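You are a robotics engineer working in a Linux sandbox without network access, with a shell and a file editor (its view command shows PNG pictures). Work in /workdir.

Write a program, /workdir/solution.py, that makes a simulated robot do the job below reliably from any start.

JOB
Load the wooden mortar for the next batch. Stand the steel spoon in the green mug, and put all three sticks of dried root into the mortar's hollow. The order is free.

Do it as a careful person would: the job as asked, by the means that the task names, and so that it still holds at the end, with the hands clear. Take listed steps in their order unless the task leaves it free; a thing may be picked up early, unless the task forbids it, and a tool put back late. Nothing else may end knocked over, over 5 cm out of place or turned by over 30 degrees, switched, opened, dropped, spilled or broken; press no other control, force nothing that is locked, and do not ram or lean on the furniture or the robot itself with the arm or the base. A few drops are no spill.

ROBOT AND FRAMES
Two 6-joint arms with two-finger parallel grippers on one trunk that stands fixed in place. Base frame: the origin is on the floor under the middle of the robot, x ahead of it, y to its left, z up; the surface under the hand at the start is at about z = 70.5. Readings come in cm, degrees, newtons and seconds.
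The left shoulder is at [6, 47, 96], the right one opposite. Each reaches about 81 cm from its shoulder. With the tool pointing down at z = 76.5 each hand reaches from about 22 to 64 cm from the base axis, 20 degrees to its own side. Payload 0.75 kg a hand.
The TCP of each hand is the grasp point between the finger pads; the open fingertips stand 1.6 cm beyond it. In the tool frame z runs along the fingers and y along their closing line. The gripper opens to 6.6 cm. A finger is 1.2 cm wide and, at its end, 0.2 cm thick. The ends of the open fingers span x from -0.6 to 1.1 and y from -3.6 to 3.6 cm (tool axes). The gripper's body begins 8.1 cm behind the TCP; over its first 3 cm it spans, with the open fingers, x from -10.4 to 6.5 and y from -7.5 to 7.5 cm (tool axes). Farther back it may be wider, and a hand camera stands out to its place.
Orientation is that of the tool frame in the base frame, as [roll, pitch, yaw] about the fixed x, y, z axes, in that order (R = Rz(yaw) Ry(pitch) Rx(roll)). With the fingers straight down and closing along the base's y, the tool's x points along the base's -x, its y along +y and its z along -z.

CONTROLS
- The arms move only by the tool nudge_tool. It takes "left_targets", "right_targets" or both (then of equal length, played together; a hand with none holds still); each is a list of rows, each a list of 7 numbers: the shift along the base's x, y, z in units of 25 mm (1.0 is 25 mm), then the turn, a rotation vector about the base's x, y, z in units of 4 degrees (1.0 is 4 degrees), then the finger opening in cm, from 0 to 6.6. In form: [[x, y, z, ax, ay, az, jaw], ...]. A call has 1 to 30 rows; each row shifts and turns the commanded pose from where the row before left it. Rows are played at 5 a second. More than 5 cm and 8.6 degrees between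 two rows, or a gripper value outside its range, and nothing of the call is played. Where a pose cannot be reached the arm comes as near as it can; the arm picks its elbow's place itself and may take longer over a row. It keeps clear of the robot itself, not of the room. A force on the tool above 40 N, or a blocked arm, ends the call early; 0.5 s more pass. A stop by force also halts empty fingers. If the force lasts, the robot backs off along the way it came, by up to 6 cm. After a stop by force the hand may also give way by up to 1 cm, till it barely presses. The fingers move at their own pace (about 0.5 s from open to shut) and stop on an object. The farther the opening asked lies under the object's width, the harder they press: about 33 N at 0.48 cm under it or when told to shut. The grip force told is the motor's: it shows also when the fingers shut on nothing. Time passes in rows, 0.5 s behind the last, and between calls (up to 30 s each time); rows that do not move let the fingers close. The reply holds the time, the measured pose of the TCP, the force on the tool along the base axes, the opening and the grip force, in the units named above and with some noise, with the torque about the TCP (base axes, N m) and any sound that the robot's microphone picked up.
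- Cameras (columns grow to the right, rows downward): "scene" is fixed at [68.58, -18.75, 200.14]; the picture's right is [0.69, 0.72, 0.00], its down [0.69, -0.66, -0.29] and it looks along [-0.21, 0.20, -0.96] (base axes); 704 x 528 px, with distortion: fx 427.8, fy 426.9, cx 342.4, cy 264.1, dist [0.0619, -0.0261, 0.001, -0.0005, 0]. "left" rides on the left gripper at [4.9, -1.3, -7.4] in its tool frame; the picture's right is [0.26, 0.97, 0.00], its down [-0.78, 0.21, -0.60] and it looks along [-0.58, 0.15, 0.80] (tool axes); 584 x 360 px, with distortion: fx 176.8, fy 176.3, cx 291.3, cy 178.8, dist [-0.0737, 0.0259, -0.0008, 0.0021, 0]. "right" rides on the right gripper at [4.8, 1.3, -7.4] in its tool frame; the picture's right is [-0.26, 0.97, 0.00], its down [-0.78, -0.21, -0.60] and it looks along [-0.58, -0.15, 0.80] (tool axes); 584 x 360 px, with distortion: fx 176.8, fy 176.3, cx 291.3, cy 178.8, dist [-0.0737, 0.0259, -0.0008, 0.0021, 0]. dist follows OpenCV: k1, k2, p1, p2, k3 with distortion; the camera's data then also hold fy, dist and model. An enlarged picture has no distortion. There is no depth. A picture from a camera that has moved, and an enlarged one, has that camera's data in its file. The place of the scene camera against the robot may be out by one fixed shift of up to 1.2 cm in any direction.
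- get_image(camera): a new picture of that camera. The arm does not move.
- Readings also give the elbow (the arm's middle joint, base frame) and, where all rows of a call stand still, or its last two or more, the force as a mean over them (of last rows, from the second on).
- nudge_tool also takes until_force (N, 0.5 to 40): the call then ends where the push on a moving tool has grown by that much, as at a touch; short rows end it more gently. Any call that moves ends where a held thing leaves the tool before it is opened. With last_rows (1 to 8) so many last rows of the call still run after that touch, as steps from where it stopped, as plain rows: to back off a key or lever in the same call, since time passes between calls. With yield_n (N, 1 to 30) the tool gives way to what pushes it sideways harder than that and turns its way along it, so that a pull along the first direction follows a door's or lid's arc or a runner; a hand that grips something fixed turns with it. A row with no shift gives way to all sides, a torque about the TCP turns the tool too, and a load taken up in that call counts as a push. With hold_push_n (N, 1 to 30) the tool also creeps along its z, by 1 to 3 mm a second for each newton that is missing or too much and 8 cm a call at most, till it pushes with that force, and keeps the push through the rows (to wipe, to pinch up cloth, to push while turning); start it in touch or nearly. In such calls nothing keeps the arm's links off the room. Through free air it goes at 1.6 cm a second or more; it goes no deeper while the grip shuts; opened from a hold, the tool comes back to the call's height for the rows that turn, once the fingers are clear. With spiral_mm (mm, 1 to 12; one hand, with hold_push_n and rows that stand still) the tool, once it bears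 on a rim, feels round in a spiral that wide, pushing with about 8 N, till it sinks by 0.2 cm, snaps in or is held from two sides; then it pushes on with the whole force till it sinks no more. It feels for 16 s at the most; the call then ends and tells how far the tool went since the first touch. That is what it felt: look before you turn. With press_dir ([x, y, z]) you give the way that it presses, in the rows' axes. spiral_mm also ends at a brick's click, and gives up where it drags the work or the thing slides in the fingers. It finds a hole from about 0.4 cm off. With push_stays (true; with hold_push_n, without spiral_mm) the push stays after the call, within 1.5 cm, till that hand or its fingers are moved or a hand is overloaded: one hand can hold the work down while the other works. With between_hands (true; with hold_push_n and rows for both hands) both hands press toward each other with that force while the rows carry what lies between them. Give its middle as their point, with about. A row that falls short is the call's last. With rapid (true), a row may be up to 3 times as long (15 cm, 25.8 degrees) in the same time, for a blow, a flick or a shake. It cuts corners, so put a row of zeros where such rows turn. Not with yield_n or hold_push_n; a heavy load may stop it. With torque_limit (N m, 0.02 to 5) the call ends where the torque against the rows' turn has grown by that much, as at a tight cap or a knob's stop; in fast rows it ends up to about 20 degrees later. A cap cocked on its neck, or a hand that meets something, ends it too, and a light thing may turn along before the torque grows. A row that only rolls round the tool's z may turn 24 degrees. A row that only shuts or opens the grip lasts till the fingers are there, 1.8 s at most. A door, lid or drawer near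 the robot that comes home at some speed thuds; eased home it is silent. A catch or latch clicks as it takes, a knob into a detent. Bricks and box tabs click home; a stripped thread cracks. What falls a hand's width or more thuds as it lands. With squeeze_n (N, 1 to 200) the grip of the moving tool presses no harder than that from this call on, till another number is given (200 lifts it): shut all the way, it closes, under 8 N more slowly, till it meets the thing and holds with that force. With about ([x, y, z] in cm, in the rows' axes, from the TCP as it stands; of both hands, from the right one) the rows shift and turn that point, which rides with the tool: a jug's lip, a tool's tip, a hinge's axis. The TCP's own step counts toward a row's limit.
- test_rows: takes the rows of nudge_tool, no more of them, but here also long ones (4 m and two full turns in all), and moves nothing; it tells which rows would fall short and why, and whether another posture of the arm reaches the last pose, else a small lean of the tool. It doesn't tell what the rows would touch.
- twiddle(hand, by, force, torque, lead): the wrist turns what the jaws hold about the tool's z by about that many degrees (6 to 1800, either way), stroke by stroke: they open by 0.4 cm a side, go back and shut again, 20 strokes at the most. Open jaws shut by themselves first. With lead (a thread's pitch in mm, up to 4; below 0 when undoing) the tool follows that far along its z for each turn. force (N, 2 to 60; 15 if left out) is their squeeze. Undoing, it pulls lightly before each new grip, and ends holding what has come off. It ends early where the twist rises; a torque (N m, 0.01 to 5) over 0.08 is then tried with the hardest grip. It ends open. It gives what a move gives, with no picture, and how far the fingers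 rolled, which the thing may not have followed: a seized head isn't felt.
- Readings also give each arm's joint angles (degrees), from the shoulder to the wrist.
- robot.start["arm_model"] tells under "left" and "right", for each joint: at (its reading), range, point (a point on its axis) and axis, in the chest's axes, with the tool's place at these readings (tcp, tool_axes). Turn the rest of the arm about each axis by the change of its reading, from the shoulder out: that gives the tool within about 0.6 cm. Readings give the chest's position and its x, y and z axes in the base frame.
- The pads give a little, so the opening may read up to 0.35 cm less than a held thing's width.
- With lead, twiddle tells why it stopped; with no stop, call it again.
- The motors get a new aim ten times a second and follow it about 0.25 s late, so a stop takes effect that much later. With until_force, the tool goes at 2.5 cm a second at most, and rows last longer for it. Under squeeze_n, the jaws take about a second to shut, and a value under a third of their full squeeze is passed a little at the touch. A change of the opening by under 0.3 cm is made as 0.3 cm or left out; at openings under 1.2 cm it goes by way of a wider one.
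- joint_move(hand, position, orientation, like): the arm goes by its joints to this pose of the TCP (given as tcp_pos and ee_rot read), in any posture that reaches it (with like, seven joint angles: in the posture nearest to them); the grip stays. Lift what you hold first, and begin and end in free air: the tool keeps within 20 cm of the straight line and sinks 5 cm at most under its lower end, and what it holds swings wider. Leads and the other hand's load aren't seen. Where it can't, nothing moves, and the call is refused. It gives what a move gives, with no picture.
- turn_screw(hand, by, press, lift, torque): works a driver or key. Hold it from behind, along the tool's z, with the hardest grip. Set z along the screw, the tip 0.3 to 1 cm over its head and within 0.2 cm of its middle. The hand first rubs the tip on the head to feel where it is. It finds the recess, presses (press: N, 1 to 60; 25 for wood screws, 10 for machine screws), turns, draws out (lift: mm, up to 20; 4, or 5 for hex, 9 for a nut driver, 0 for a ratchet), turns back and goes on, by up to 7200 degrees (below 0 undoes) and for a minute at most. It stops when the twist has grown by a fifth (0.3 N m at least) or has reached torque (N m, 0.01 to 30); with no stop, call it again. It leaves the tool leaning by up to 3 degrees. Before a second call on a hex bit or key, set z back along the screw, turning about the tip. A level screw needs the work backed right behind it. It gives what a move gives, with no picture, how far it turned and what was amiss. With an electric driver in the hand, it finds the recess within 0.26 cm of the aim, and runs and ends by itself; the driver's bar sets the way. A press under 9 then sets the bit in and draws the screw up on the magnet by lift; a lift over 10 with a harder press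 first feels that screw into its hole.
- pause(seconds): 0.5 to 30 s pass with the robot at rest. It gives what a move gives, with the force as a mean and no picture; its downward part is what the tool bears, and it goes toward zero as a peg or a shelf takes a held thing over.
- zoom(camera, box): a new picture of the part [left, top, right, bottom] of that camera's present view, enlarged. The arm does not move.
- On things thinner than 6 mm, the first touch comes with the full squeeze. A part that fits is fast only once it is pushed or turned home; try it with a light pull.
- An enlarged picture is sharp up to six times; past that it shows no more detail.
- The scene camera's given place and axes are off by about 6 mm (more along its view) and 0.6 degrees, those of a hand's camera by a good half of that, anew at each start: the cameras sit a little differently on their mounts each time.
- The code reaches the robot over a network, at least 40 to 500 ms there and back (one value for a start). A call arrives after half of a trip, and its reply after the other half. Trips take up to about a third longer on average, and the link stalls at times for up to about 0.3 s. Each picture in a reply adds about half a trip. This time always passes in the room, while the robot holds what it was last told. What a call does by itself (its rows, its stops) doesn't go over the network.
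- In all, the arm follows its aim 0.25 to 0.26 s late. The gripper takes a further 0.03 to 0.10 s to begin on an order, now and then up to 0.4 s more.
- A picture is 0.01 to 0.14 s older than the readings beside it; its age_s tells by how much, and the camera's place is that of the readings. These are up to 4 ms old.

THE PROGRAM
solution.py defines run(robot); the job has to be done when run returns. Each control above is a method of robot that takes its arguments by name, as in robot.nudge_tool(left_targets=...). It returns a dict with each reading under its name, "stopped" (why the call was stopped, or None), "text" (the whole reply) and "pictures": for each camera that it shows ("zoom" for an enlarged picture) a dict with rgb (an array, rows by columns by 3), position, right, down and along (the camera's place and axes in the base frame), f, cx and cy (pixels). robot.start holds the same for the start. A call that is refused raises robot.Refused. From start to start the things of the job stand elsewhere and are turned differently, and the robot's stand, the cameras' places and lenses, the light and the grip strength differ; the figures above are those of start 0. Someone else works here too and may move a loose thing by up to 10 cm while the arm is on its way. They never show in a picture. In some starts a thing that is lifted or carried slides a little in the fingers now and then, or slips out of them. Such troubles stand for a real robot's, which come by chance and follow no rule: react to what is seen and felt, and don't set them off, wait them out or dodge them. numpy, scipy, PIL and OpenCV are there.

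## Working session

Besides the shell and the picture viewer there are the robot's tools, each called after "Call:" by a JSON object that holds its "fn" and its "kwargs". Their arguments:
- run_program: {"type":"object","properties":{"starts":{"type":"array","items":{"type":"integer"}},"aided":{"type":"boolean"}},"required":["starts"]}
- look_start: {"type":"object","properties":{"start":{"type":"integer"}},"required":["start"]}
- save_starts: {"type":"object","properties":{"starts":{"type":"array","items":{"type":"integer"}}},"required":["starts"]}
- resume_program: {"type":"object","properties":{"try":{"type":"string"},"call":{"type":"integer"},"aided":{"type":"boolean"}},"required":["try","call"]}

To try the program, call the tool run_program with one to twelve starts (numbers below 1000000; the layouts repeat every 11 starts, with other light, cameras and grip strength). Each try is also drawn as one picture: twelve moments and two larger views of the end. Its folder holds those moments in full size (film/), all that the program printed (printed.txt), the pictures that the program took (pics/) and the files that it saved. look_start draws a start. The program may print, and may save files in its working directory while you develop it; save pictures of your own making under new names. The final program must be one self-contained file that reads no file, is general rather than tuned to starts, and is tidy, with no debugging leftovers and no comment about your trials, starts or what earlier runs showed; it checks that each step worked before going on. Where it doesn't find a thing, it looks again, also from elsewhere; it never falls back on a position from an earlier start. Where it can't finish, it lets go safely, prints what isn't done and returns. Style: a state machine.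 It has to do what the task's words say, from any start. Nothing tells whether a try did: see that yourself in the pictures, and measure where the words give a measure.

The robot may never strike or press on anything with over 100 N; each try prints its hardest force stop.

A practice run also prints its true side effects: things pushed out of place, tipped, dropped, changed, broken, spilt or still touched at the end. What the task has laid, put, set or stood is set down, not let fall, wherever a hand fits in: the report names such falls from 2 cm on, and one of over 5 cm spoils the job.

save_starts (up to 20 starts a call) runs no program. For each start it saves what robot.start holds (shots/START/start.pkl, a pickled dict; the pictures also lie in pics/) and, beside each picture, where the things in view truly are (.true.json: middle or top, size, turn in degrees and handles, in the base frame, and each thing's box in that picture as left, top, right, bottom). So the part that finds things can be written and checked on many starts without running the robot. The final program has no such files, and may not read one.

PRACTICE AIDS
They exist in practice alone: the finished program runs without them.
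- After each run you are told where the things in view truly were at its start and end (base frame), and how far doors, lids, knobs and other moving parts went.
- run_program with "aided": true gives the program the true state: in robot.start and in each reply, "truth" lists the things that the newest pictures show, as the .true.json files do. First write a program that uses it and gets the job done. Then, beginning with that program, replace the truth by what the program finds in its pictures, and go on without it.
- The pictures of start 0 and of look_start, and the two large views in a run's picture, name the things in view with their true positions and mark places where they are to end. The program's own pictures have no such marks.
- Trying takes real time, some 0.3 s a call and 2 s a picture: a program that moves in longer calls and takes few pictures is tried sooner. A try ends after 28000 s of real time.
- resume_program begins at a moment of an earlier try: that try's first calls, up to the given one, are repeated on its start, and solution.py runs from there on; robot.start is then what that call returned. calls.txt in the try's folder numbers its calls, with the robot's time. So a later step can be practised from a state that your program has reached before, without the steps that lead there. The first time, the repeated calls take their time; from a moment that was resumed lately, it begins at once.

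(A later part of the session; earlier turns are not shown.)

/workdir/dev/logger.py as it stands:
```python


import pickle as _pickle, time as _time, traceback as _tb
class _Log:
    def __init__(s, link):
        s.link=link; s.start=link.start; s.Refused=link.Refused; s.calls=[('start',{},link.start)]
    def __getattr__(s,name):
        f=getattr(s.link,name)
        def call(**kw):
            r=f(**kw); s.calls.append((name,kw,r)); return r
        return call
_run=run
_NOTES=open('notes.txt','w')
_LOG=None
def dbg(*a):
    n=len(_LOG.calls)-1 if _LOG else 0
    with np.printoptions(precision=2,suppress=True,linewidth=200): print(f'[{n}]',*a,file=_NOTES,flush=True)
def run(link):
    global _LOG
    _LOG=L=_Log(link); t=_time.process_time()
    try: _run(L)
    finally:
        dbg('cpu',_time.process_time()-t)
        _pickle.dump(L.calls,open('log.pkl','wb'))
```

View /workdir/v/m1.png

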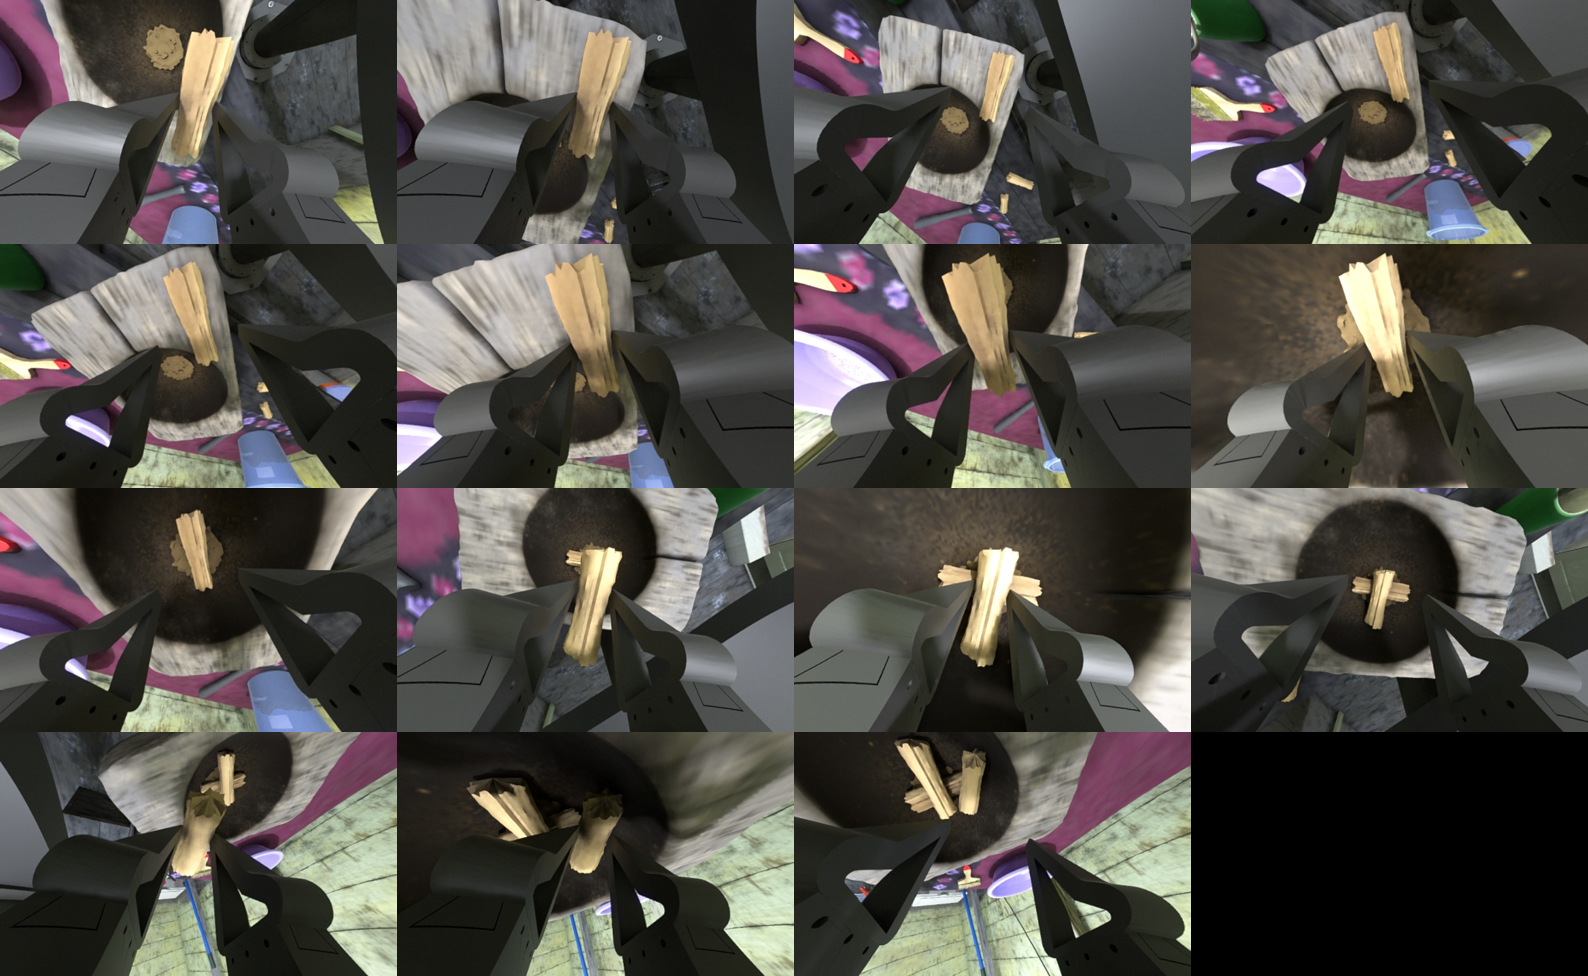

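```bash
cd /workdir && cat build.sh && wc -l dev/parts/*.py && cat dev/parts/a_geometry.py dev/parts/b_arm.py
```

```text
#!/bin/bash
cd /workdir; cat dev/parts/*.py dev/logger.py > solution.py; python3 -m py_compile solution.py && wc -l solution.py
   93 dev/parts/a_geometry.py
  157 dev/parts/b_arm.py
  169 dev/parts/c_view.py
  289 dev/parts/d_find.py
  209 dev/parts/e_world.py
   86 dev/parts/f_plan.py
   82 dev/parts/g_move.py
  197 dev/parts/h_job.py
 1282 total
"""Stand the spoon in the mug and lay the three sticks of root into the mortar's hollow.

Lengths are in cm, angles in degrees, poses are 4 x 4 matrices in the robot's base frame.
"""
import copy
import functools
import heapq
import itertools
import math
from dataclasses import dataclass, field

import cv2
import numpy as np
from scipy import ndimage
from scipy.optimize import least_squares, minimize
from scipy.spatial.transform import Rotation

TABLE = 70.5
OPEN = 6.6
UP = np.array([0.0, 0.0, 1.0])
DOWN = np.diag([-1.0, 1.0, -1.0])


class Trouble(Exception):
    """A step did not work; the state machine decides how to go on."""


# ---------------------------------------------------------------------------------- geometry

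def rot(axis, angle):
    """Rotation about the x (0), y (1) or z (2) axis."""
    c, s = math.cos(math.radians(angle)), math.sin(math.radians(angle))
    i, j = (axis + 1) % 3, (axis + 2) % 3
    turn = np.eye(3)
    turn[i, i], turn[i, j], turn[j, i], turn[j, j] = c, -s, s, c
    return turn


def turn_of(vector):
    return Rotation.from_rotvec(vector, degrees=True).as_matrix()


def vector_of(turn):
    return Rotation.from_matrix(turn).as_rotvec(degrees=True)


def pose(position=(0, 0, 0), turn=np.eye(3)):
    result = np.eye(4)
    result[:3, :3], result[:3, 3] = turn, position
    return result


def apply(frame, points):
    return np.asarray(points) @ frame[:3, :3].T + frame[:3, 3]


def spread_out(frames, points):
    """The points as placed by each of many poses."""
    return points @ frames[:, :3, :3].transpose(0, 2, 1) + frames[:, None, :3, 3]


def inverse(frame):
    return pose(-frame[:3, :3].T @ frame[:3, 3], frame[:3, :3].T)


def shifted(frame, by):
    return pose(frame[:3, 3] + by, frame[:3, :3])


def difference(start, end):
    """Shift and rotation vector, in the base axes, that lead from one pose to another."""
    return end[:3, 3] - start[:3, 3], vector_of(end[:3, :3] @ start[:3, :3].T)


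def moved(frame, shift, turn):
    return pose(frame[:3, 3] + shift, turn_of(turn) @ frame[:3, :3])


def norm(vector):
    return np.sqrt(np.einsum("...i,...i", vector, vector))


def unit(vector):
    return vector / np.maximum(norm(vector), 1e-9)[..., None]


def heading(vector):
    return math.degrees(math.atan2(vector[1], vector[0]))


def hand_turn(yaw, pitch=0.0, roll=0.0):
    """Fingers down and facing yaw, then swung forward by pitch and to the left by roll."""
    return rot(2, yaw) @ rot(0, roll) @ rot(1, -pitch) @ DOWN


# -------------------------------------------------------------------------------------- arms

LAST_LINK_TO_TOOL = np.array([[0.0, 0.0, 1.0], [0.0, 1.0, 0.0], [-1.0, 0.0, 0.0]])
ELBOW_KINK = 11.22
LEAST_WRIST_BEND = 14.0
FRICTION = np.array([0.12, 0.9, 0.35, 0.1, 0.15, 0.1])  # how far each joint trails its command


class Arm:
    """Kinematics and state of one arm. Its true joint angles are the readings plus offset."""

    def __init__(self, name, start):
        model = start["arm_model"][name]
        points = np.array(model["point"])
        self.name = name
        self.sign = 1.0 if name == "right" else -1.0
        self.shoulder = points[1] + np.round(start["chest position"], 1)
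        self.upper, self.fore = norm(points[3] - points[1]), norm(points[5] - points[3])
        self.hand = norm(np.array(model["tcp"]) - points[5])
        self.low, self.high = np.delete(np.array(model["range"]), 2, axis=0).T + [[7.0], [-7.0]]
        self.low[4] = LEAST_WRIST_BEND
        self.offset = np.zeros(6)
        self.mount = np.eye(4)
        self.white = np.ones(3, np.float32)
        self.slack = np.zeros(6)
        self.jaw = OPEN
        self.load = None
        self.update(start)
        self.aim = self.reading

    def update(self, reply):
        name = self.name
        self.reading = pose(reply[name + "_tcp_pos"],
                            Rotation.from_euler("xyz", reply[name + "_ee_rot"], degrees=True).as_matrix())
        self.angles = np.delete(np.array(reply[name + "_joint angles"], float), 2)
        self.width = reply[name + "_grip_width"]
        self.force = np.array(reply[name + "_ft_force"])

    def chain(self, q):
        """Elbow, wrist and tool pose at the joint angles q."""
        waist = rot(2, self.sign * q[0])
        elbow = self.shoulder + (waist @ rot(1, q[1] + ELBOW_KINK - 90))[:, 0] * self.upper
        forearm = waist @ rot(1, q[1] + q[2] - 90)
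        wrist = elbow + forearm[:, 0] * self.fore
        tool = forearm @ rot(0, self.sign * q[3]) @ rot(1, q[4]) @ rot(0, self.sign * q[5]) @ LAST_LINK_TO_TOOL
        return elbow, wrist, pose(wrist + tool[:, 2] * self.hand, tool)

    def forward(self, q):
        return self.chain(q)[2]

    def solve(self, tool, spare=0.6):
        """Joint angles for a tool pose with elbow up and wrist bent down, or None."""
        wrist = tool[:3, 3] - tool[:3, 2] * self.hand - self.shoulder
        reach, a, b = math.sqrt(wrist @ wrist), self.upper, self.fore
        if not 18.0 < reach < a + b - spare:
            return None
        waist = heading(wrist)
        rise = math.degrees(math.asin(wrist[2] / reach) + math.acos((a * a + reach**2 - b * b) / (2 * a * reach)))
        shoulder = 90 - ELBOW_KINK - rise
        elbow = 180 + ELBOW_KINK - math.degrees(math.acos((a * a + b * b - reach**2) / (2 * a * b)))
        rest = (rot(2, waist) @ rot(1, shoulder + elbow - 90)).T @ tool[:3, :3] @ LAST_LINK_TO_TOOL.T
        bend = math.degrees(math.acos(min(1.0, max(-1.0, rest[0, 0]))))
        q = np.array([self.sign * waist, shoulder, elbow, self.sign * heading((-rest[2, 0], rest[1, 0])),
                      bend, self.sign * heading((rest[0, 2], rest[0, 1]))])
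        return q if (q > self.low).all() and (q < self.high).all() and abs(q[3]) < 100 else None

    def correction(self, angles, offset):
        """What carries a pose as read at these joint readings to where it truly is."""
        return self.forward(angles + offset) @ inverse(self.forward(angles))

    @property
    def q(self):
        return self.angles + self.offset

    @property
    def tool(self):
        return self.correction(self.angles, self.offset) @ self.reading

    def aims(self, path):
        """Commanded poses that draw the arm along a path of true joint angles against its friction."""
        lead = difference(self.correction(self.angles, self.slack) @ self.reading, self.aim)
        result = []
        for before, q in zip([self.q, *path], path):
            self.slack = np.clip(self.slack + 6.0 * (q - before), -FRICTION, FRICTION)
            result.append(moved(self.forward(q - self.offset + self.slack), *lead))
        return result

    def line(self, q, goal, step):
        """Joint angles along a straight move of the tool from the posture q, or None."""
        start = self.forward(q)
        shift, turn = difference(start, goal)
        count = max(1, math.ceil(max(norm(shift) / step, norm(turn) / (2.5 * step))))
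        path = []
        for k in range(1, count + 1):
            path.append(self.solve(moved(start, shift * k / count, turn * k / count), spare=0.1))
            if path[-1] is None or np.abs(path[-1] - q).max() > 60:
                return None
            q = path[-1]
        return path

    def sweep(self, q, goal, step):
        """Joint angles along a move that is straight in the joints."""
        far = norm(self.forward(goal)[:3, 3] - self.forward(q)[:3, 3])
        count = max(1, math.ceil(max(far / step, np.abs(goal - q).max() / (2.0 * step))))
        return [q + (goal - q) * k / count for k in range(1, count + 1)]


class Robot:
    """The controls, with the arms' commanded and measured poses kept up to date."""

    def __init__(self, link):
        self.link = link
        self.left, self.right = Arm("left", link.start), Arm("right", link.start)
        self.arms = (self.left, self.right)

    def other(self, arm):
        return self.left if arm is self.right else self.right

    def note(self, reply):
        for arm in self.arms:
            arm.update(reply)
        return reply

    def play(self, aims, **options):
        """Lead each arm through its list of (commanded pose, opening); return why it stopped, if it did."""
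        rows = {}
        for arm, steps in aims.items():
            rows[arm] = []
            for aim, jaw in steps:
                shift, turn = difference(arm.aim, aim)
                parts = max(1, math.ceil(max(norm(shift) / 4.5, norm(turn) / 8.0)))
                rows[arm] += [[*map(float, shift / parts / 2.5), *map(float, turn / parts / 4.0), float(jaw)]] * parts
                arm.aim, arm.jaw = aim, jaw
        count = max(map(len, rows.values()))
        for arm in rows:
            rows[arm] += [[0.0] * 6 + [float(arm.jaw)]] * (count - len(rows[arm]))
        for first in range(0, count, 30):
            targets = {arm.name + "_targets": rows[arm][first:first + 30] for arm in rows}
            reply = self.note(self.link.nudge_tool(**targets, **options))
            if reply["stopped"]:
                for arm in rows:
                    arm.aim, arm.slack = arm.reading, np.zeros(6)
                return str(reply["stopped"])
        return None

    def follow(self, paths, jaw=None, **options):
        """Follow paths of true joint angles."""
        return self.play({arm: [(aim, arm.jaw if jaw is None else jaw) for aim in arm.aims(path)]
                          for arm, path in paths.items()}, **options)

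    def pause(self, seconds):
        self.note(self.link.pause(seconds=seconds))

    def picture(self, arm):
        return View(self.link.get_image(camera=arm.name)["pictures"][arm.name], arm, self.other(arm))
```

```bash
cd /workdir && cat dev/parts/c_view.py dev/parts/d_find.py
```

```text
# ----------------------------------------------------------------------------------- cameras

# Cross sections of a finger in the tool's axes: z, lowest and highest x, inner and outer y beyond half the opening.
FINGER_SECTIONS = np.array([(1.6, -0.3, 1.0, 0.0, 0.25), (-3.6, -2.0, 2.0, 0.5, 2.1), (-5.2, -2.75, 2.75, 0.6, 2.55),
                            (-7.8, -2.0, 2.0, 0.6, 2.7)])
FINGER = np.array([[(x, y, z) for x in (low, high) for y in (inner, outer)] for z, low, high, inner, outer in FINGER_SECTIONS])
FINGERTIP_EDGE = np.array([(1.47, 1.58, -1.5), (0.92, 0.0, 1.6), (-0.11, 0.0, 1.6), (-1.2, 0.3, -1.5)])
FINGERTIP = np.array([0.4, 0.0, 1.0])


class View:
    """One picture of a hand camera, with the camera's pose corrected by the arm's calibration."""

    def __init__(self, picture, arm, other):
        self.rgb = np.ascontiguousarray(picture["rgb"], dtype=np.uint8)
        self.size = self.rgb.shape[1::-1]
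        self.focal = np.array([picture["f"], picture.get("fy", picture["f"])], float)
        self.centre = np.array([picture["cx"], picture["cy"]], float)
        self.distortion = np.array(picture.get("dist", np.zeros(5)), float)
        u, _, vt = np.linalg.svd(np.array([picture["right"], picture["down"], picture["along"]], float).T)
        self.reading = pose(picture["position"], u @ vt)
        self.arm, self.angles = arm, arm.angles
        self.tool, self.width = inverse(self.reading) @ arm.reading, arm.width
        self.edge_maps = {}
        self.place()

    def placed(self, offset, mount):
        return self.arm.correction(self.angles, offset) @ self.reading @ mount

    def place(self):
        self.frame = self.placed(self.arm.offset, self.arm.mount)
        self.free = self.beside_fingers(inverse(self.arm.mount) @ self.tool)
        self.eye = self.frame[:3, 3]

    def pixels(self, local):
        """Pixel positions of points given in the camera's axes."""
        depth = np.maximum(local[..., 2], 1e-3)
        x, y = np.clip(local[..., 0] / depth, -6, 6), np.clip(local[..., 1] / depth, -6, 6)
        k1, k2, p1, p2, k3 = self.distortion
        r2 = np.minimum(x * x + y * y, 5.0)
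        gain = 1 + r2 * (k1 + r2 * (k2 + r2 * k3))
        return np.stack([x * gain + 2 * p1 * x * y + p2 * (r2 + 2 * x * x),
                         y * gain + 2 * p2 * x * y + p1 * (r2 + 2 * y * y)], -1) * self.focal + self.centre

    def project(self, points):
        local = (points - self.eye) @ self.frame[:3, :3]
        return np.where(local[..., 2:] > 1.0, self.pixels(local), -1000.0)

    def directions(self, pixels):
        """Lines of sight of pixels in the camera's axes, with a depth of 1."""
        matrix = np.array([[self.focal[0], 0, self.centre[0]], [0, self.focal[1], self.centre[1]], [0, 0, 1]])
        flat = cv2.undistortPointsIter(np.asarray(pixels, float).reshape(-1, 1, 2), matrix, self.distortion,
                                       None, None, (3, 40, 1e-6)).reshape(-1, 2)
        return np.column_stack([flat, np.ones(len(flat))])

    def edges(self, blur):
        if blur not in self.edge_maps:
            found = edges(self.rgb, self.free)
            self.edge_maps[blur] = cv2.GaussianBlur(np.dstack([found.real, found.imag]).astype(np.float32), (0, 0), blur)
        return self.edge_maps[blur]

    def beside_fingers(self, tool):
        """Mask of the pixels that the hand's own fingers leave free."""
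        mask = np.ones(self.size[::-1], np.uint8)
        for side, k in itertools.product((-1, 1), range(len(FINGER) - 1)):
            corners = (FINGER[k:k + 2].reshape(-1, 3) + [0, self.width / 2, 0]) * [1, side, 1]
            grown = (corners[:, None] + 0.25 * np.vstack([np.eye(3), -np.eye(3)])).reshape(-1, 3)
            outline = cv2.convexHull(self.pixels(apply(tool, grown)).astype(np.int32))
            cv2.fillConvexPoly(mask, outline, 0)
        return mask


def keypoints(view):
    grey = cv2.createCLAHE(2.0, (6, 4)).apply(cv2.cvtColor(view.rgb, cv2.COLOR_RGB2GRAY))
    mask = cv2.erode(view.free, np.ones((9, 9), np.uint8))
    points, looks = cv2.SIFT_create(1200, contrastThreshold=0.012, enable_precise_upscale=True).detectAndCompute(grey, mask)
    if len(points) < 20:
        return None
    return view.directions([point.pt for point in points]), np.sqrt(looks / looks.sum(1, keepdims=True))


def matches(first, second):
    """Lines of sight in two pictures that show the same points."""
    similar = first[1] @ second[1].T
    best = np.argpartition(-similar, 1, axis=1)[:, :2]
    distance = np.sqrt(np.maximum(2 - 2 * np.take_along_axis(similar, best, 1), 0))
    good = distance[:, 0] < 0.75 * distance[:, 1]
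    a, b = first[0][good], second[0][best[good, 0]]
    if len(a) < 15:
        return None
    _, inliers = cv2.findEssentialMat(a[:, :2].copy(), b[:, :2].copy(), np.eye(3), cv2.RANSAC, 0.999, 0.006)
    if inliers is None or inliers.sum() < 12:
        return None
    keep = np.flatnonzero(inliers)
    keep = keep[np.linspace(0, len(keep) - 1, min(len(keep), 120)).astype(int)]
    return unit(a[keep]), unit(b[keep])


def fingertips(views):
    """Where the camera that took the pictures sees the middle between its fingertips, in its own axes."""
    view = copy.copy(views[0])
    brightest = np.max([each.rgb for each in views], axis=0)
    view.rgb, view.free, view.edge_maps = 100 + brightest / 8, np.ones_like(view.free), {}
    view.frame, view.eye = np.eye(4), np.zeros(3)
    outline = Outline([(FINGERTIP_EDGE + [0, view.width / 2, 0]) * [1, side, 1] for side in (-1, 1)], 0.25)
    fits = [fit_outline(outline, view.tool @ pose((x, y, 0)), [view], (0.2, 0.2, 0.3, 0, 0, 0))
            for x in (-0.5, 0.0, 0.5) for y in (-0.5, 0.0, 0.5)]
    return apply(max(fits, key=lambda fit: fit[0])[1], FINGERTIP)


def calibrate(arms, views):
    """Find the joints' offsets and the cameras' mounts under which the pictures agree.

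    Lines of sight of the same point have to meet, those of the table have to meet at its height,
    and the fingertips have to be where they are seen.
    Returns the share of the matches that agree in the end.
    """
    found = [keypoints(view) for view in views]
    pairs = [(i, j, matches(found[i], found[j])) for i, j in itertools.combinations(range(len(views)), 2)
             if found[i] and found[j]]
    pairs = [pair for pair in pairs if pair[2]]
    if len(pairs) < len(views):
        return 0.0
    first, second = (np.concatenate([[pair[k]] * len(pair[2][0]) for pair in pairs]) for k in (0, 1))
    sight = [np.vstack([pair[2][k] for pair in pairs]) for k in (0, 1)]
    own = {arm: [view for view in views if view.arm is arm] for arm in arms}
    tips = {arm: (fingertips(own[arm]), apply(own[arm][0].tool, FINGERTIP)) for arm in arms}
    spread = np.tile([1.5, 0.4, 0.4, 3.0, 2.0, 2.0, 0.35, 0.35, 0.35, 0.3, 0.3, 0.3], len(arms))

    def unpack(x):
        return {arm: (part[:6], pose(part[6:9], turn_of(part[9:])))
                for arm, part in zip(arms, (x * spread).reshape(-1, 12))}

    def meet(x):
        """Angle by which each two lines of sight miss, where they meet, and how sharp its height is."""
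        guess = unpack(x)
        frames = np.array([view.placed(*guess[view.arm]) for view in views])
        a, b = (np.einsum("nij,nj->ni", frames[k, :3, :3], rays) for k, rays in zip((first, second), sight))
        base = frames[second, :3, 3] - frames[first, :3, 3]
        across_a, across_b = np.cross(base, a), np.cross(base, b)
        miss = (across_a * b).sum(1) / np.sqrt((across_a**2 + across_b**2).sum(1) + 1e-6)
        normal = np.cross(a, b)
        sine = np.maximum(norm(normal), 1e-4)
        far = (across_b * normal).sum(1) / sine**2
        return miss, frames[first, :3, 3] + a * far[:, None], np.abs(far * a[:, 2]) / sine + 1.0

    def residuals(x, weight, on_table):
        miss, point, blur = meet(x)
        astray = [(apply(mount, tips[arm][0]) - tips[arm][1]) * [30, 30, 12] for arm, (_, mount) in unpack(x).items()]
        return np.concatenate([miss * weight, (point[:, 2] - TABLE) / blur * on_table, *astray, x])

    x = np.zeros(len(spread))
    for tolerance, band in ((0.03, 0), (0.012, 0), (0.006, 0), (0.003, 0), (0.003, 2.0), (0.002, 1.0),
                            (0.002, 0.5), (0.002, 0.3), (0.002, 0.3), (0.002, 0.3)):
        miss, point, blur = meet(x)
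        weight = 120.0 / (1 + (miss / tolerance)**2)
        height = point[:, 2] - TABLE
        near = (blur < 200) & (np.abs(height) < 3) & (point[:, 0] > 25) & (point[:, 0] < 90) & (np.abs(point[:, 1]) < 60)
        on_table = weight * near / (1 + (height / band)**2) if band else 0.0
        now = residuals(x, weight, on_table)
        slopes = np.column_stack([(residuals(x + 1e-3 * step, weight, on_table) - now) / 1e-3 for step in np.eye(len(x))])
        x = x - np.linalg.solve(slopes.T @ slopes, slopes.T @ now)
    for arm, (offset, mount) in unpack(x).items():
        arm.offset, arm.mount = offset, mount
    for view in views:
        view.place()
    return float(np.mean(np.abs(meet(x)[0]) < 0.004))


# ------------------------------------------------------------------------------------ shapes

MORTAR_HALF = np.array([18.0, 11.6])
MORTAR_TOP = 83.0
HOLLOW = 9.6
MUG_RADIUS, MUG_TOP, MUG_FLOOR, MUG_HANDLE = 3.9, 80.0, 71.5, 7.7
STICK_HALF = np.array([4.9, 1.5, 1.15])
LARGEST_PATCH = 85.0  # a tan patch of more square cm is no stick, nor two of them
TUBS = ((10.6, 90.2), (16.5, 80.5))  # radius and height of the rims of the pail and the basin
# The spoon from the end of its handle to the tip of its bowl: station, half width, height.
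SPOON = np.array([[-9.45, 0.0, -0.48], [-9.3, 0.35, -0.5], [-8.5, 0.65, -0.58], [-7.0, 0.63, -0.57],
                  [-5.0, 0.57, -0.38], [-3.0, 0.46, -0.12], [-1.0, 0.36, 0.17], [1.0, 0.27, 0.47],
                  [2.3, 0.3, 0.58], [3.3, 0.47, 0.28], [3.7, 1.04, 0.2], [4.5, 1.65, 0.08], [5.5, 1.97, -0.03],
                  [6.5, 2.0, -0.06], [7.5, 1.77, -0.02], [8.5, 1.32, 0.02], [9.1, 0.85, 0.05], [9.45, 0.0, 0.06]])
SPOON_RISE, SPOON_SUPPORT = 0.9, 0.5


class Outline:
    """Evenly spaced points along lines; crosswise adds weight to the parts that run along y."""

    def __init__(self, lines, spacing, crosswise=0.0):
        points, along = [], []
        for line in lines:
            run = np.concatenate([[0.0], np.cumsum(norm(np.diff(line, axis=0)))])
            at = np.linspace(0, run[-1], round(run[-1] / spacing) + 1)
            ends = np.column_stack([np.interp(at, run, values) for values in line.T])
            points.append((ends[1:] + ends[:-1]) / 2)
            along.append(unit(np.diff(ends, axis=0)))
        self.points, self.along = np.vstack(points), np.vstack(along)
        self.weight = 1 + crosswise * np.abs(self.along[:, 1])
        self.weight /= self.weight.sum()


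def circle(radius, count=72):
    angles = np.linspace(0, 2 * np.pi, count)
    return np.column_stack([radius * np.cos(angles), radius * np.sin(angles), np.zeros(count)])


def rectangle(half):
    return np.array([[1, 1, 0], [-1, 1, 0], [-1, -1, 0], [1, -1, 0], [1, 1, 0]]) * [half[0], half[1], 0.0]


HOLLOW_OUTLINE = Outline([circle(HOLLOW)], 0.8)
BLOCK_OUTLINE = Outline([rectangle(MORTAR_HALF - [0.3, 0.5])], 1.0)
MUG_OUTLINE = Outline([circle(MUG_RADIUS - 0.1)], 0.5)
SPOON_OUTLINE = Outline([np.vstack([SPOON, SPOON[-2::-1] * [1, -1, 1]])], 0.4, 2.0)


# ------------------------------------------------------------------------------------ finding

def edges(rgb, valid, blur=0.8):
    """Edges as complex numbers: twice the angle of the edge's normal, and a strength that levels off at 1."""
    smooth = cv2.GaussianBlur(np.sqrt(rgb.astype(np.float32)), (0, 0), blur)
    slope = cv2.Sobel(smooth, -1, 1, 0, scale=0.125) + 1j * cv2.Sobel(smooth, -1, 0, 1, scale=0.125)
    doubled = (slope * slope).mean(axis=2)
    return doubled / (np.abs(doubled) + 0.04) * cv2.erode(valid.astype(np.uint8), np.ones((5, 5), np.uint8))


def tan(rgb, valid=None):
    """1 for the colour of the roots, 0 for wood, steel, cloth and table."""
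    red, green, blue = np.moveaxis(rgb, -1, 0)
    warmth = np.minimum(red, 1.25 * green) - np.maximum(blue, 2.5 * green - 1.6 * red)
    return np.clip(10 * warmth / (red + 40) - 0.9, 0, 1)


def green(rgb, valid=None):
    return np.clip(8 * (rgb[..., 1] - np.maximum(rgb[..., 0], rgb[..., 2])) / (rgb[..., 1] + 25) - 0.4, 0, 1)


def red(rgb, valid=None):
    return np.clip(8 * (rgb[..., 0] - 2 * np.maximum(rgb[..., 1], rgb[..., 2])) / (rgb[..., 0] + 40), 0, 1)


def sample(image, pixels, how=cv2.INTER_LINEAR):
    flat = pixels.reshape(-1, pixels.shape[-2], 2).astype(np.float32)
    return cv2.remap(image, flat, None, how).reshape(pixels.shape[:-1] + image.shape[2:])


def behind_mortar(mortar, eye, points):
    """Which of the points the mortar's block hides from the eye."""
    local = inverse(mortar)
    start, ray = apply(local, eye), (points - eye) @ local[:3, :3].T + 1e-6
    low, high = np.append(-MORTAR_HALF, TABLE - MORTAR_TOP), np.append(MORTAR_HALF, -0.3)
    first, second = (low - start) / ray, (high - start) / ray
    enter, leave = np.minimum(first, second).max(-1), np.maximum(first, second).min(-1)
    return (enter < leave) & (enter < 1) & (leave > 0)


def around(frame, radius):
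    return frame[:2, 3] - radius, frame[:2, 3] + radius


class Plane:
    """A level grid onto which pictures are drawn; columns run along x, rows along y."""

    def __init__(self, area, height, step):
        self.step = step
        x, y = np.meshgrid(*(np.arange(low, high, step) for low, high in zip(*area)))
        self.points = np.stack([x, y, np.full_like(x, height)], -1)

    def fused(self, views, feature, mortar=None):
        """Mean of a feature over the pictures, and how much of a view of each cell they give."""
        total, seen = 0.0, 0.0
        for view in views:
            pixels = view.project(self.points)
            ray = view.eye - self.points
            steep = ray[..., 2] / norm(ray)
            valid = sample(view.free, pixels, cv2.INTER_NEAREST) > 0
            if mortar is not None:
                valid &= ~behind_mortar(mortar, view.eye, self.points)
            weight = valid * np.clip(2.5 * steep - 0.75, 0.0, 1.0)
            total = total + feature(sample(view.rgb, pixels) * view.arm.white, valid) * weight
            seen = seen + weight
        return total / np.maximum(seen, 0.3), seen

    def peaks(self, scores, yaws, count, apart):
        """Best poses in a stack of score maps, one map for each yaw."""
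        best, which, found = scores.max(axis=0), scores.argmax(axis=0), []
        for _ in range(count):
            cell = np.unravel_index(best.argmax(), best.shape)
            found.append((float(best[cell]), pose(self.points[cell], rot(2, yaws[which[cell]]))))
            best[norm(self.points - self.points[cell]) < apart] = -1e3
        return found

    def outline_scores(self, field, outline, yaws):
        """How well the edges follow an outline, for each place and yaw."""
        half = math.ceil(norm(outline.points).max() / self.step) + 1
        parts = [cv2.GaussianBlur(part.astype(np.float32), (0, 0), 1.0) for part in (field.real, field.imag)]
        scores = []
        for yaw in yaws:
            points, along = outline.points @ rot(2, yaw).T, outline.along @ rot(2, yaw).T
            cells = np.round(points[:, :2] / self.step).astype(int) + half
            kernel = np.zeros((2 * half + 1,) * 2, np.complex64)
            np.add.at(kernel, (cells[:, 1], cells[:, 0]), -(along[:, 0] + 1j * along[:, 1])**2 * outline.weight)
            scores.append(sum(cv2.filter2D(part, -1, np.ascontiguousarray(weights), borderType=cv2.BORDER_CONSTANT)
                              for part, weights in zip(parts, (kernel.real, kernel.imag))))
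        return np.array(scores)

    def bar_scores(self, field, seen, yaws):
        """How much fuller a stick's footprint is than the band around it, for each place and yaw."""
        half = math.ceil(7.0 / self.step)
        cells = np.stack(np.meshgrid(*[np.arange(-half, half + 1) * self.step] * 2), -1)
        seen = np.clip(seen / 0.3, 0, 1).astype(np.float32)

        def mean(mask, least):
            total, share = (cv2.filter2D(part, -1, (mask / mask.sum()).astype(np.float32), borderType=cv2.BORDER_CONSTANT)
                            for part in (field.astype(np.float32), seen))
            return total / np.maximum(share, least)

        scores = []
        for yaw in yaws:
            gap = (np.abs(cells @ rot(2, yaw)[:2, :2]) - STICK_HALF[:2]).max(-1)
            band = np.clip(gap / 0.4, 0, 1) * np.clip((1.4 - gap) / 0.4, 0, 1)
            scores.append(mean(np.clip(0.5 - gap / 0.4, 0, 1), 0.8) - mean(band, 0.6))
        return np.array(scores)


def edge_support(outline, frames, views, blur):
    """For each pose, the mean strength of the edges that lie along the outline in the pictures."""
    points = spread_out(frames, outline.points)
    along = outline.along @ frames[0, :3, :3].T
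    total, seen = 0.0, 0.0
    for view in views:
        pixels = view.project(points)
        visible = sample(view.free, pixels[:1], cv2.INTER_NEAREST)[0] * outline.weight
        if visible.sum() > 0.2:
            dx, dy = unit(view.project(points[0] + 0.05 * along) - pixels[0]).T
            wanted = np.column_stack([dy * dy - dx * dx, -2 * dx * dy]) * visible[:, None]
            total = total + (sample(view.edges(blur), pixels) * wanted).sum(axis=(1, 2))
            seen += visible.sum()
    return total / max(seen, 0.45) + np.zeros(len(frames))


def refine(score, frame, spread, rounds=10, count=90):
    """The pose near frame with the best score; spread gives the shifts and turns to try, in its own axes."""
    random = np.random.default_rng(0)
    free = np.flatnonzero(spread)
    scale = np.array(spread, float)[free]
    mean, cover = np.zeros(len(free)), np.eye(len(free))
    for done in np.linspace(0, 1, rounds):
        tries = np.vstack([mean, random.multivariate_normal(mean, cover, count)])
        steps = np.zeros((len(tries), 6))
        steps[:, free] = tries * scale
        frames = np.tile(np.eye(4), (len(tries), 1, 1))
        frames[:, :3, :3], frames[:, :3, 3] = turn_of(steps[:, 3:]), steps[:, :3]
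        frames = frame @ frames
        scores = score(frames, 2.0 if done < 0.35 else 0.7)
        elite = tries[np.argsort(-scores + 0.002 * (tries**2).sum(1))[:count // 6]]
        mean, cover = elite.mean(axis=0), 0.3 * cover + 0.8 * np.atleast_2d(np.cov(elite.T))
    return float(scores[0]), frames[0]


def fit_outline(outline, frame, views, spread):
    return refine(lambda frames, blur: edge_support(outline, frames, views, blur), frame, spread)


def find_ring(views, outline, area, height, step):
    """Support and pose of the likeliest level rings of that size, the best first."""
    plane = Plane(area, height, step)
    scores = plane.outline_scores(plane.fused(views, edges)[0], outline, [0.0])
    return sorted((fit_outline(outline, frame, views, (step, step, 0.3 * (len(views) > 2), 0, 0, 0))
                   for _, frame in plane.peaks(scores, [0.0], 3, 2.0)), key=lambda fit: -fit[0])


def find_mortar(views, area, known=None):
    """The middle of the mortar's top, with x along the block; a known mortar that has not moved keeps its yaw."""
    support, hollow = find_ring(views, HOLLOW_OUTLINE, area, MORTAR_TOP - 0.4, 0.25)[0]
    dbg('hollow', support, hollow[:3, 3])
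    if support < 0.45:
        return None
    centre = np.append(hollow[:2, 3], MORTAR_TOP)
    if known is not None and norm(centre - known[:3, 3]) < 1.5:
        return pose(centre, known[:3, :3])
    plane, yaws = Plane(around(hollow, 24), MORTAR_TOP - 0.4, 0.25), np.arange(0, 180, 3.0)
    scores = plane.outline_scores(plane.fused(views, edges)[0], BLOCK_OUTLINE, yaws)
    block = plane.peaks(scores - (norm(plane.points - centre) > 1.5), yaws, 1, 1.0)[0][1]
    return pose(centre, fit_outline(BLOCK_OUTLINE, block, views, (0.3, 0.3, 0, 0, 0, 2))[1][:3, :3])


def balance_colours(arm, views, mortar):
    """Set the camera's gains so that the mortar's bare wood looks grey."""
    points = apply(mortar, [(x, y, 0) for x in (-16, -14, -12, 12, 14, 16) for y in range(-8, 9, 2)])
    colours = []
    for view in views:
        pixels = view.project(points[None])
        if view.arm is arm:
            colours += list(sample(view.rgb, pixels)[sample(view.free, pixels, cv2.INTER_NEAREST) > 0])
    if len(colours) > 20:
        colours = np.array(colours, np.float32) + 1
        arm.white = 160 / np.median(colours[:, 1]) * np.median(colours[:, 1:2] / colours, axis=0)


def find_mug(views, area):
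    """The middle of the mug's rim, with x toward the handle."""
    for support, rim in find_ring(views, MUG_OUTLINE, area, MUG_TOP, 0.2):
        plane = Plane(around(rim, 9), MUG_TOP - 2.5, 0.25)
        glaze = ndimage.gaussian_filter(plane.fused(views, green)[0], 2)
        away = (plane.points - rim[:3, 3])[..., :2]
        dbg('mug', support, rim[:3, 3], glaze.sum() * plane.step**2)
        if support > 0.5 and glaze.sum() * plane.step**2 > 2.0:
            handle = np.argmax(glaze * (np.abs(norm(away) - MUG_HANDLE + 1.2) < 0.5))
            return pose(np.append(rim[:2, 3], MUG_TOP), rot(2, heading(away.reshape(-1, 2)[handle])))
    return None


def find_tubs(views):
    """Rim and radius of the pail and the basin that stand behind the work."""
    tubs = []
    for radius, height in TUBS:
        support, rim = find_ring(views, Outline([circle(radius)], 1.0), ((30, -85), (105, 85)), height, 0.5)[0]
        if support > 0.45:
            tubs.append((rim[:3, 3], radius))
    return tubs


def find_spoon(views, area, floor, mortar=None):
    """Support and pose of the likeliest spoon that lies on a level surface, bowl up or down."""
    plane, yaws = Plane(area, floor + SPOON_RISE, 0.2), np.arange(0, 360, 3.0)
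    scores = plane.outline_scores(plane.fused(views, edges, mortar)[0], SPOON_OUTLINE, yaws)
    spread = (0.4, 0.3, 0.3 * (len(views) > 1), 8, 1.5, 2)
    fits = [fit_outline(SPOON_OUTLINE, frame @ pose(turn=rot(0, roll)), views, spread)
            for _, frame in plane.peaks(scores, yaws, 2, 2.0) for roll in (0, 180)]
    dbg('spoon', floor, np.array([fit[0] for fit in fits]))
    return max(fits, key=lambda fit: fit[0])


def find_sticks(views, area, floor, mortar):
    """Poses of the sticks that lie on the table, or on the mortar's top, the clearest first."""
    plane, yaws = Plane(area, floor + 1.5, 0.2), np.arange(0, 180, 4.0)
    field, seen = plane.fused(views, tan, mortar if floor == TABLE else None)
    if floor != TABLE:
        local = apply(inverse(mortar), plane.points)[..., :2]
        field *= (np.abs(local) < MORTAR_HALF + 3).all(-1) & (norm(local) > HOLLOW - 1)
    # The brush is tan as well, but it is larger and has a red tip.
    patches = ndimage.label(field > 0.4)[0]
    painted = ndimage.binary_dilation(ndimage.binary_erosion(plane.fused(views, red)[0] > 0.5), iterations=6)
    large = np.flatnonzero(np.bincount(patches.ravel()) * plane.step**2 > LARGEST_PATCH)
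    field[np.isin(patches, [*patches[painted], *large]) & (patches > 0)] = 0
    found = []
    while len(found) < 3:
        score, frame = plane.peaks(plane.bar_scores(field, seen, yaws), yaws, 1, 1.0)[0]
        dbg('stick', floor, score, frame[:2, 3], heading(frame[:, 0]))
        if score < 0.5:
            break
        found.append(shifted(frame, UP * (STICK_HALF[2] - 1.5)))
        field[(np.abs(apply(inverse(frame), plane.points)) < STICK_HALF + 0.6).all(-1)] = 0
    return found
```

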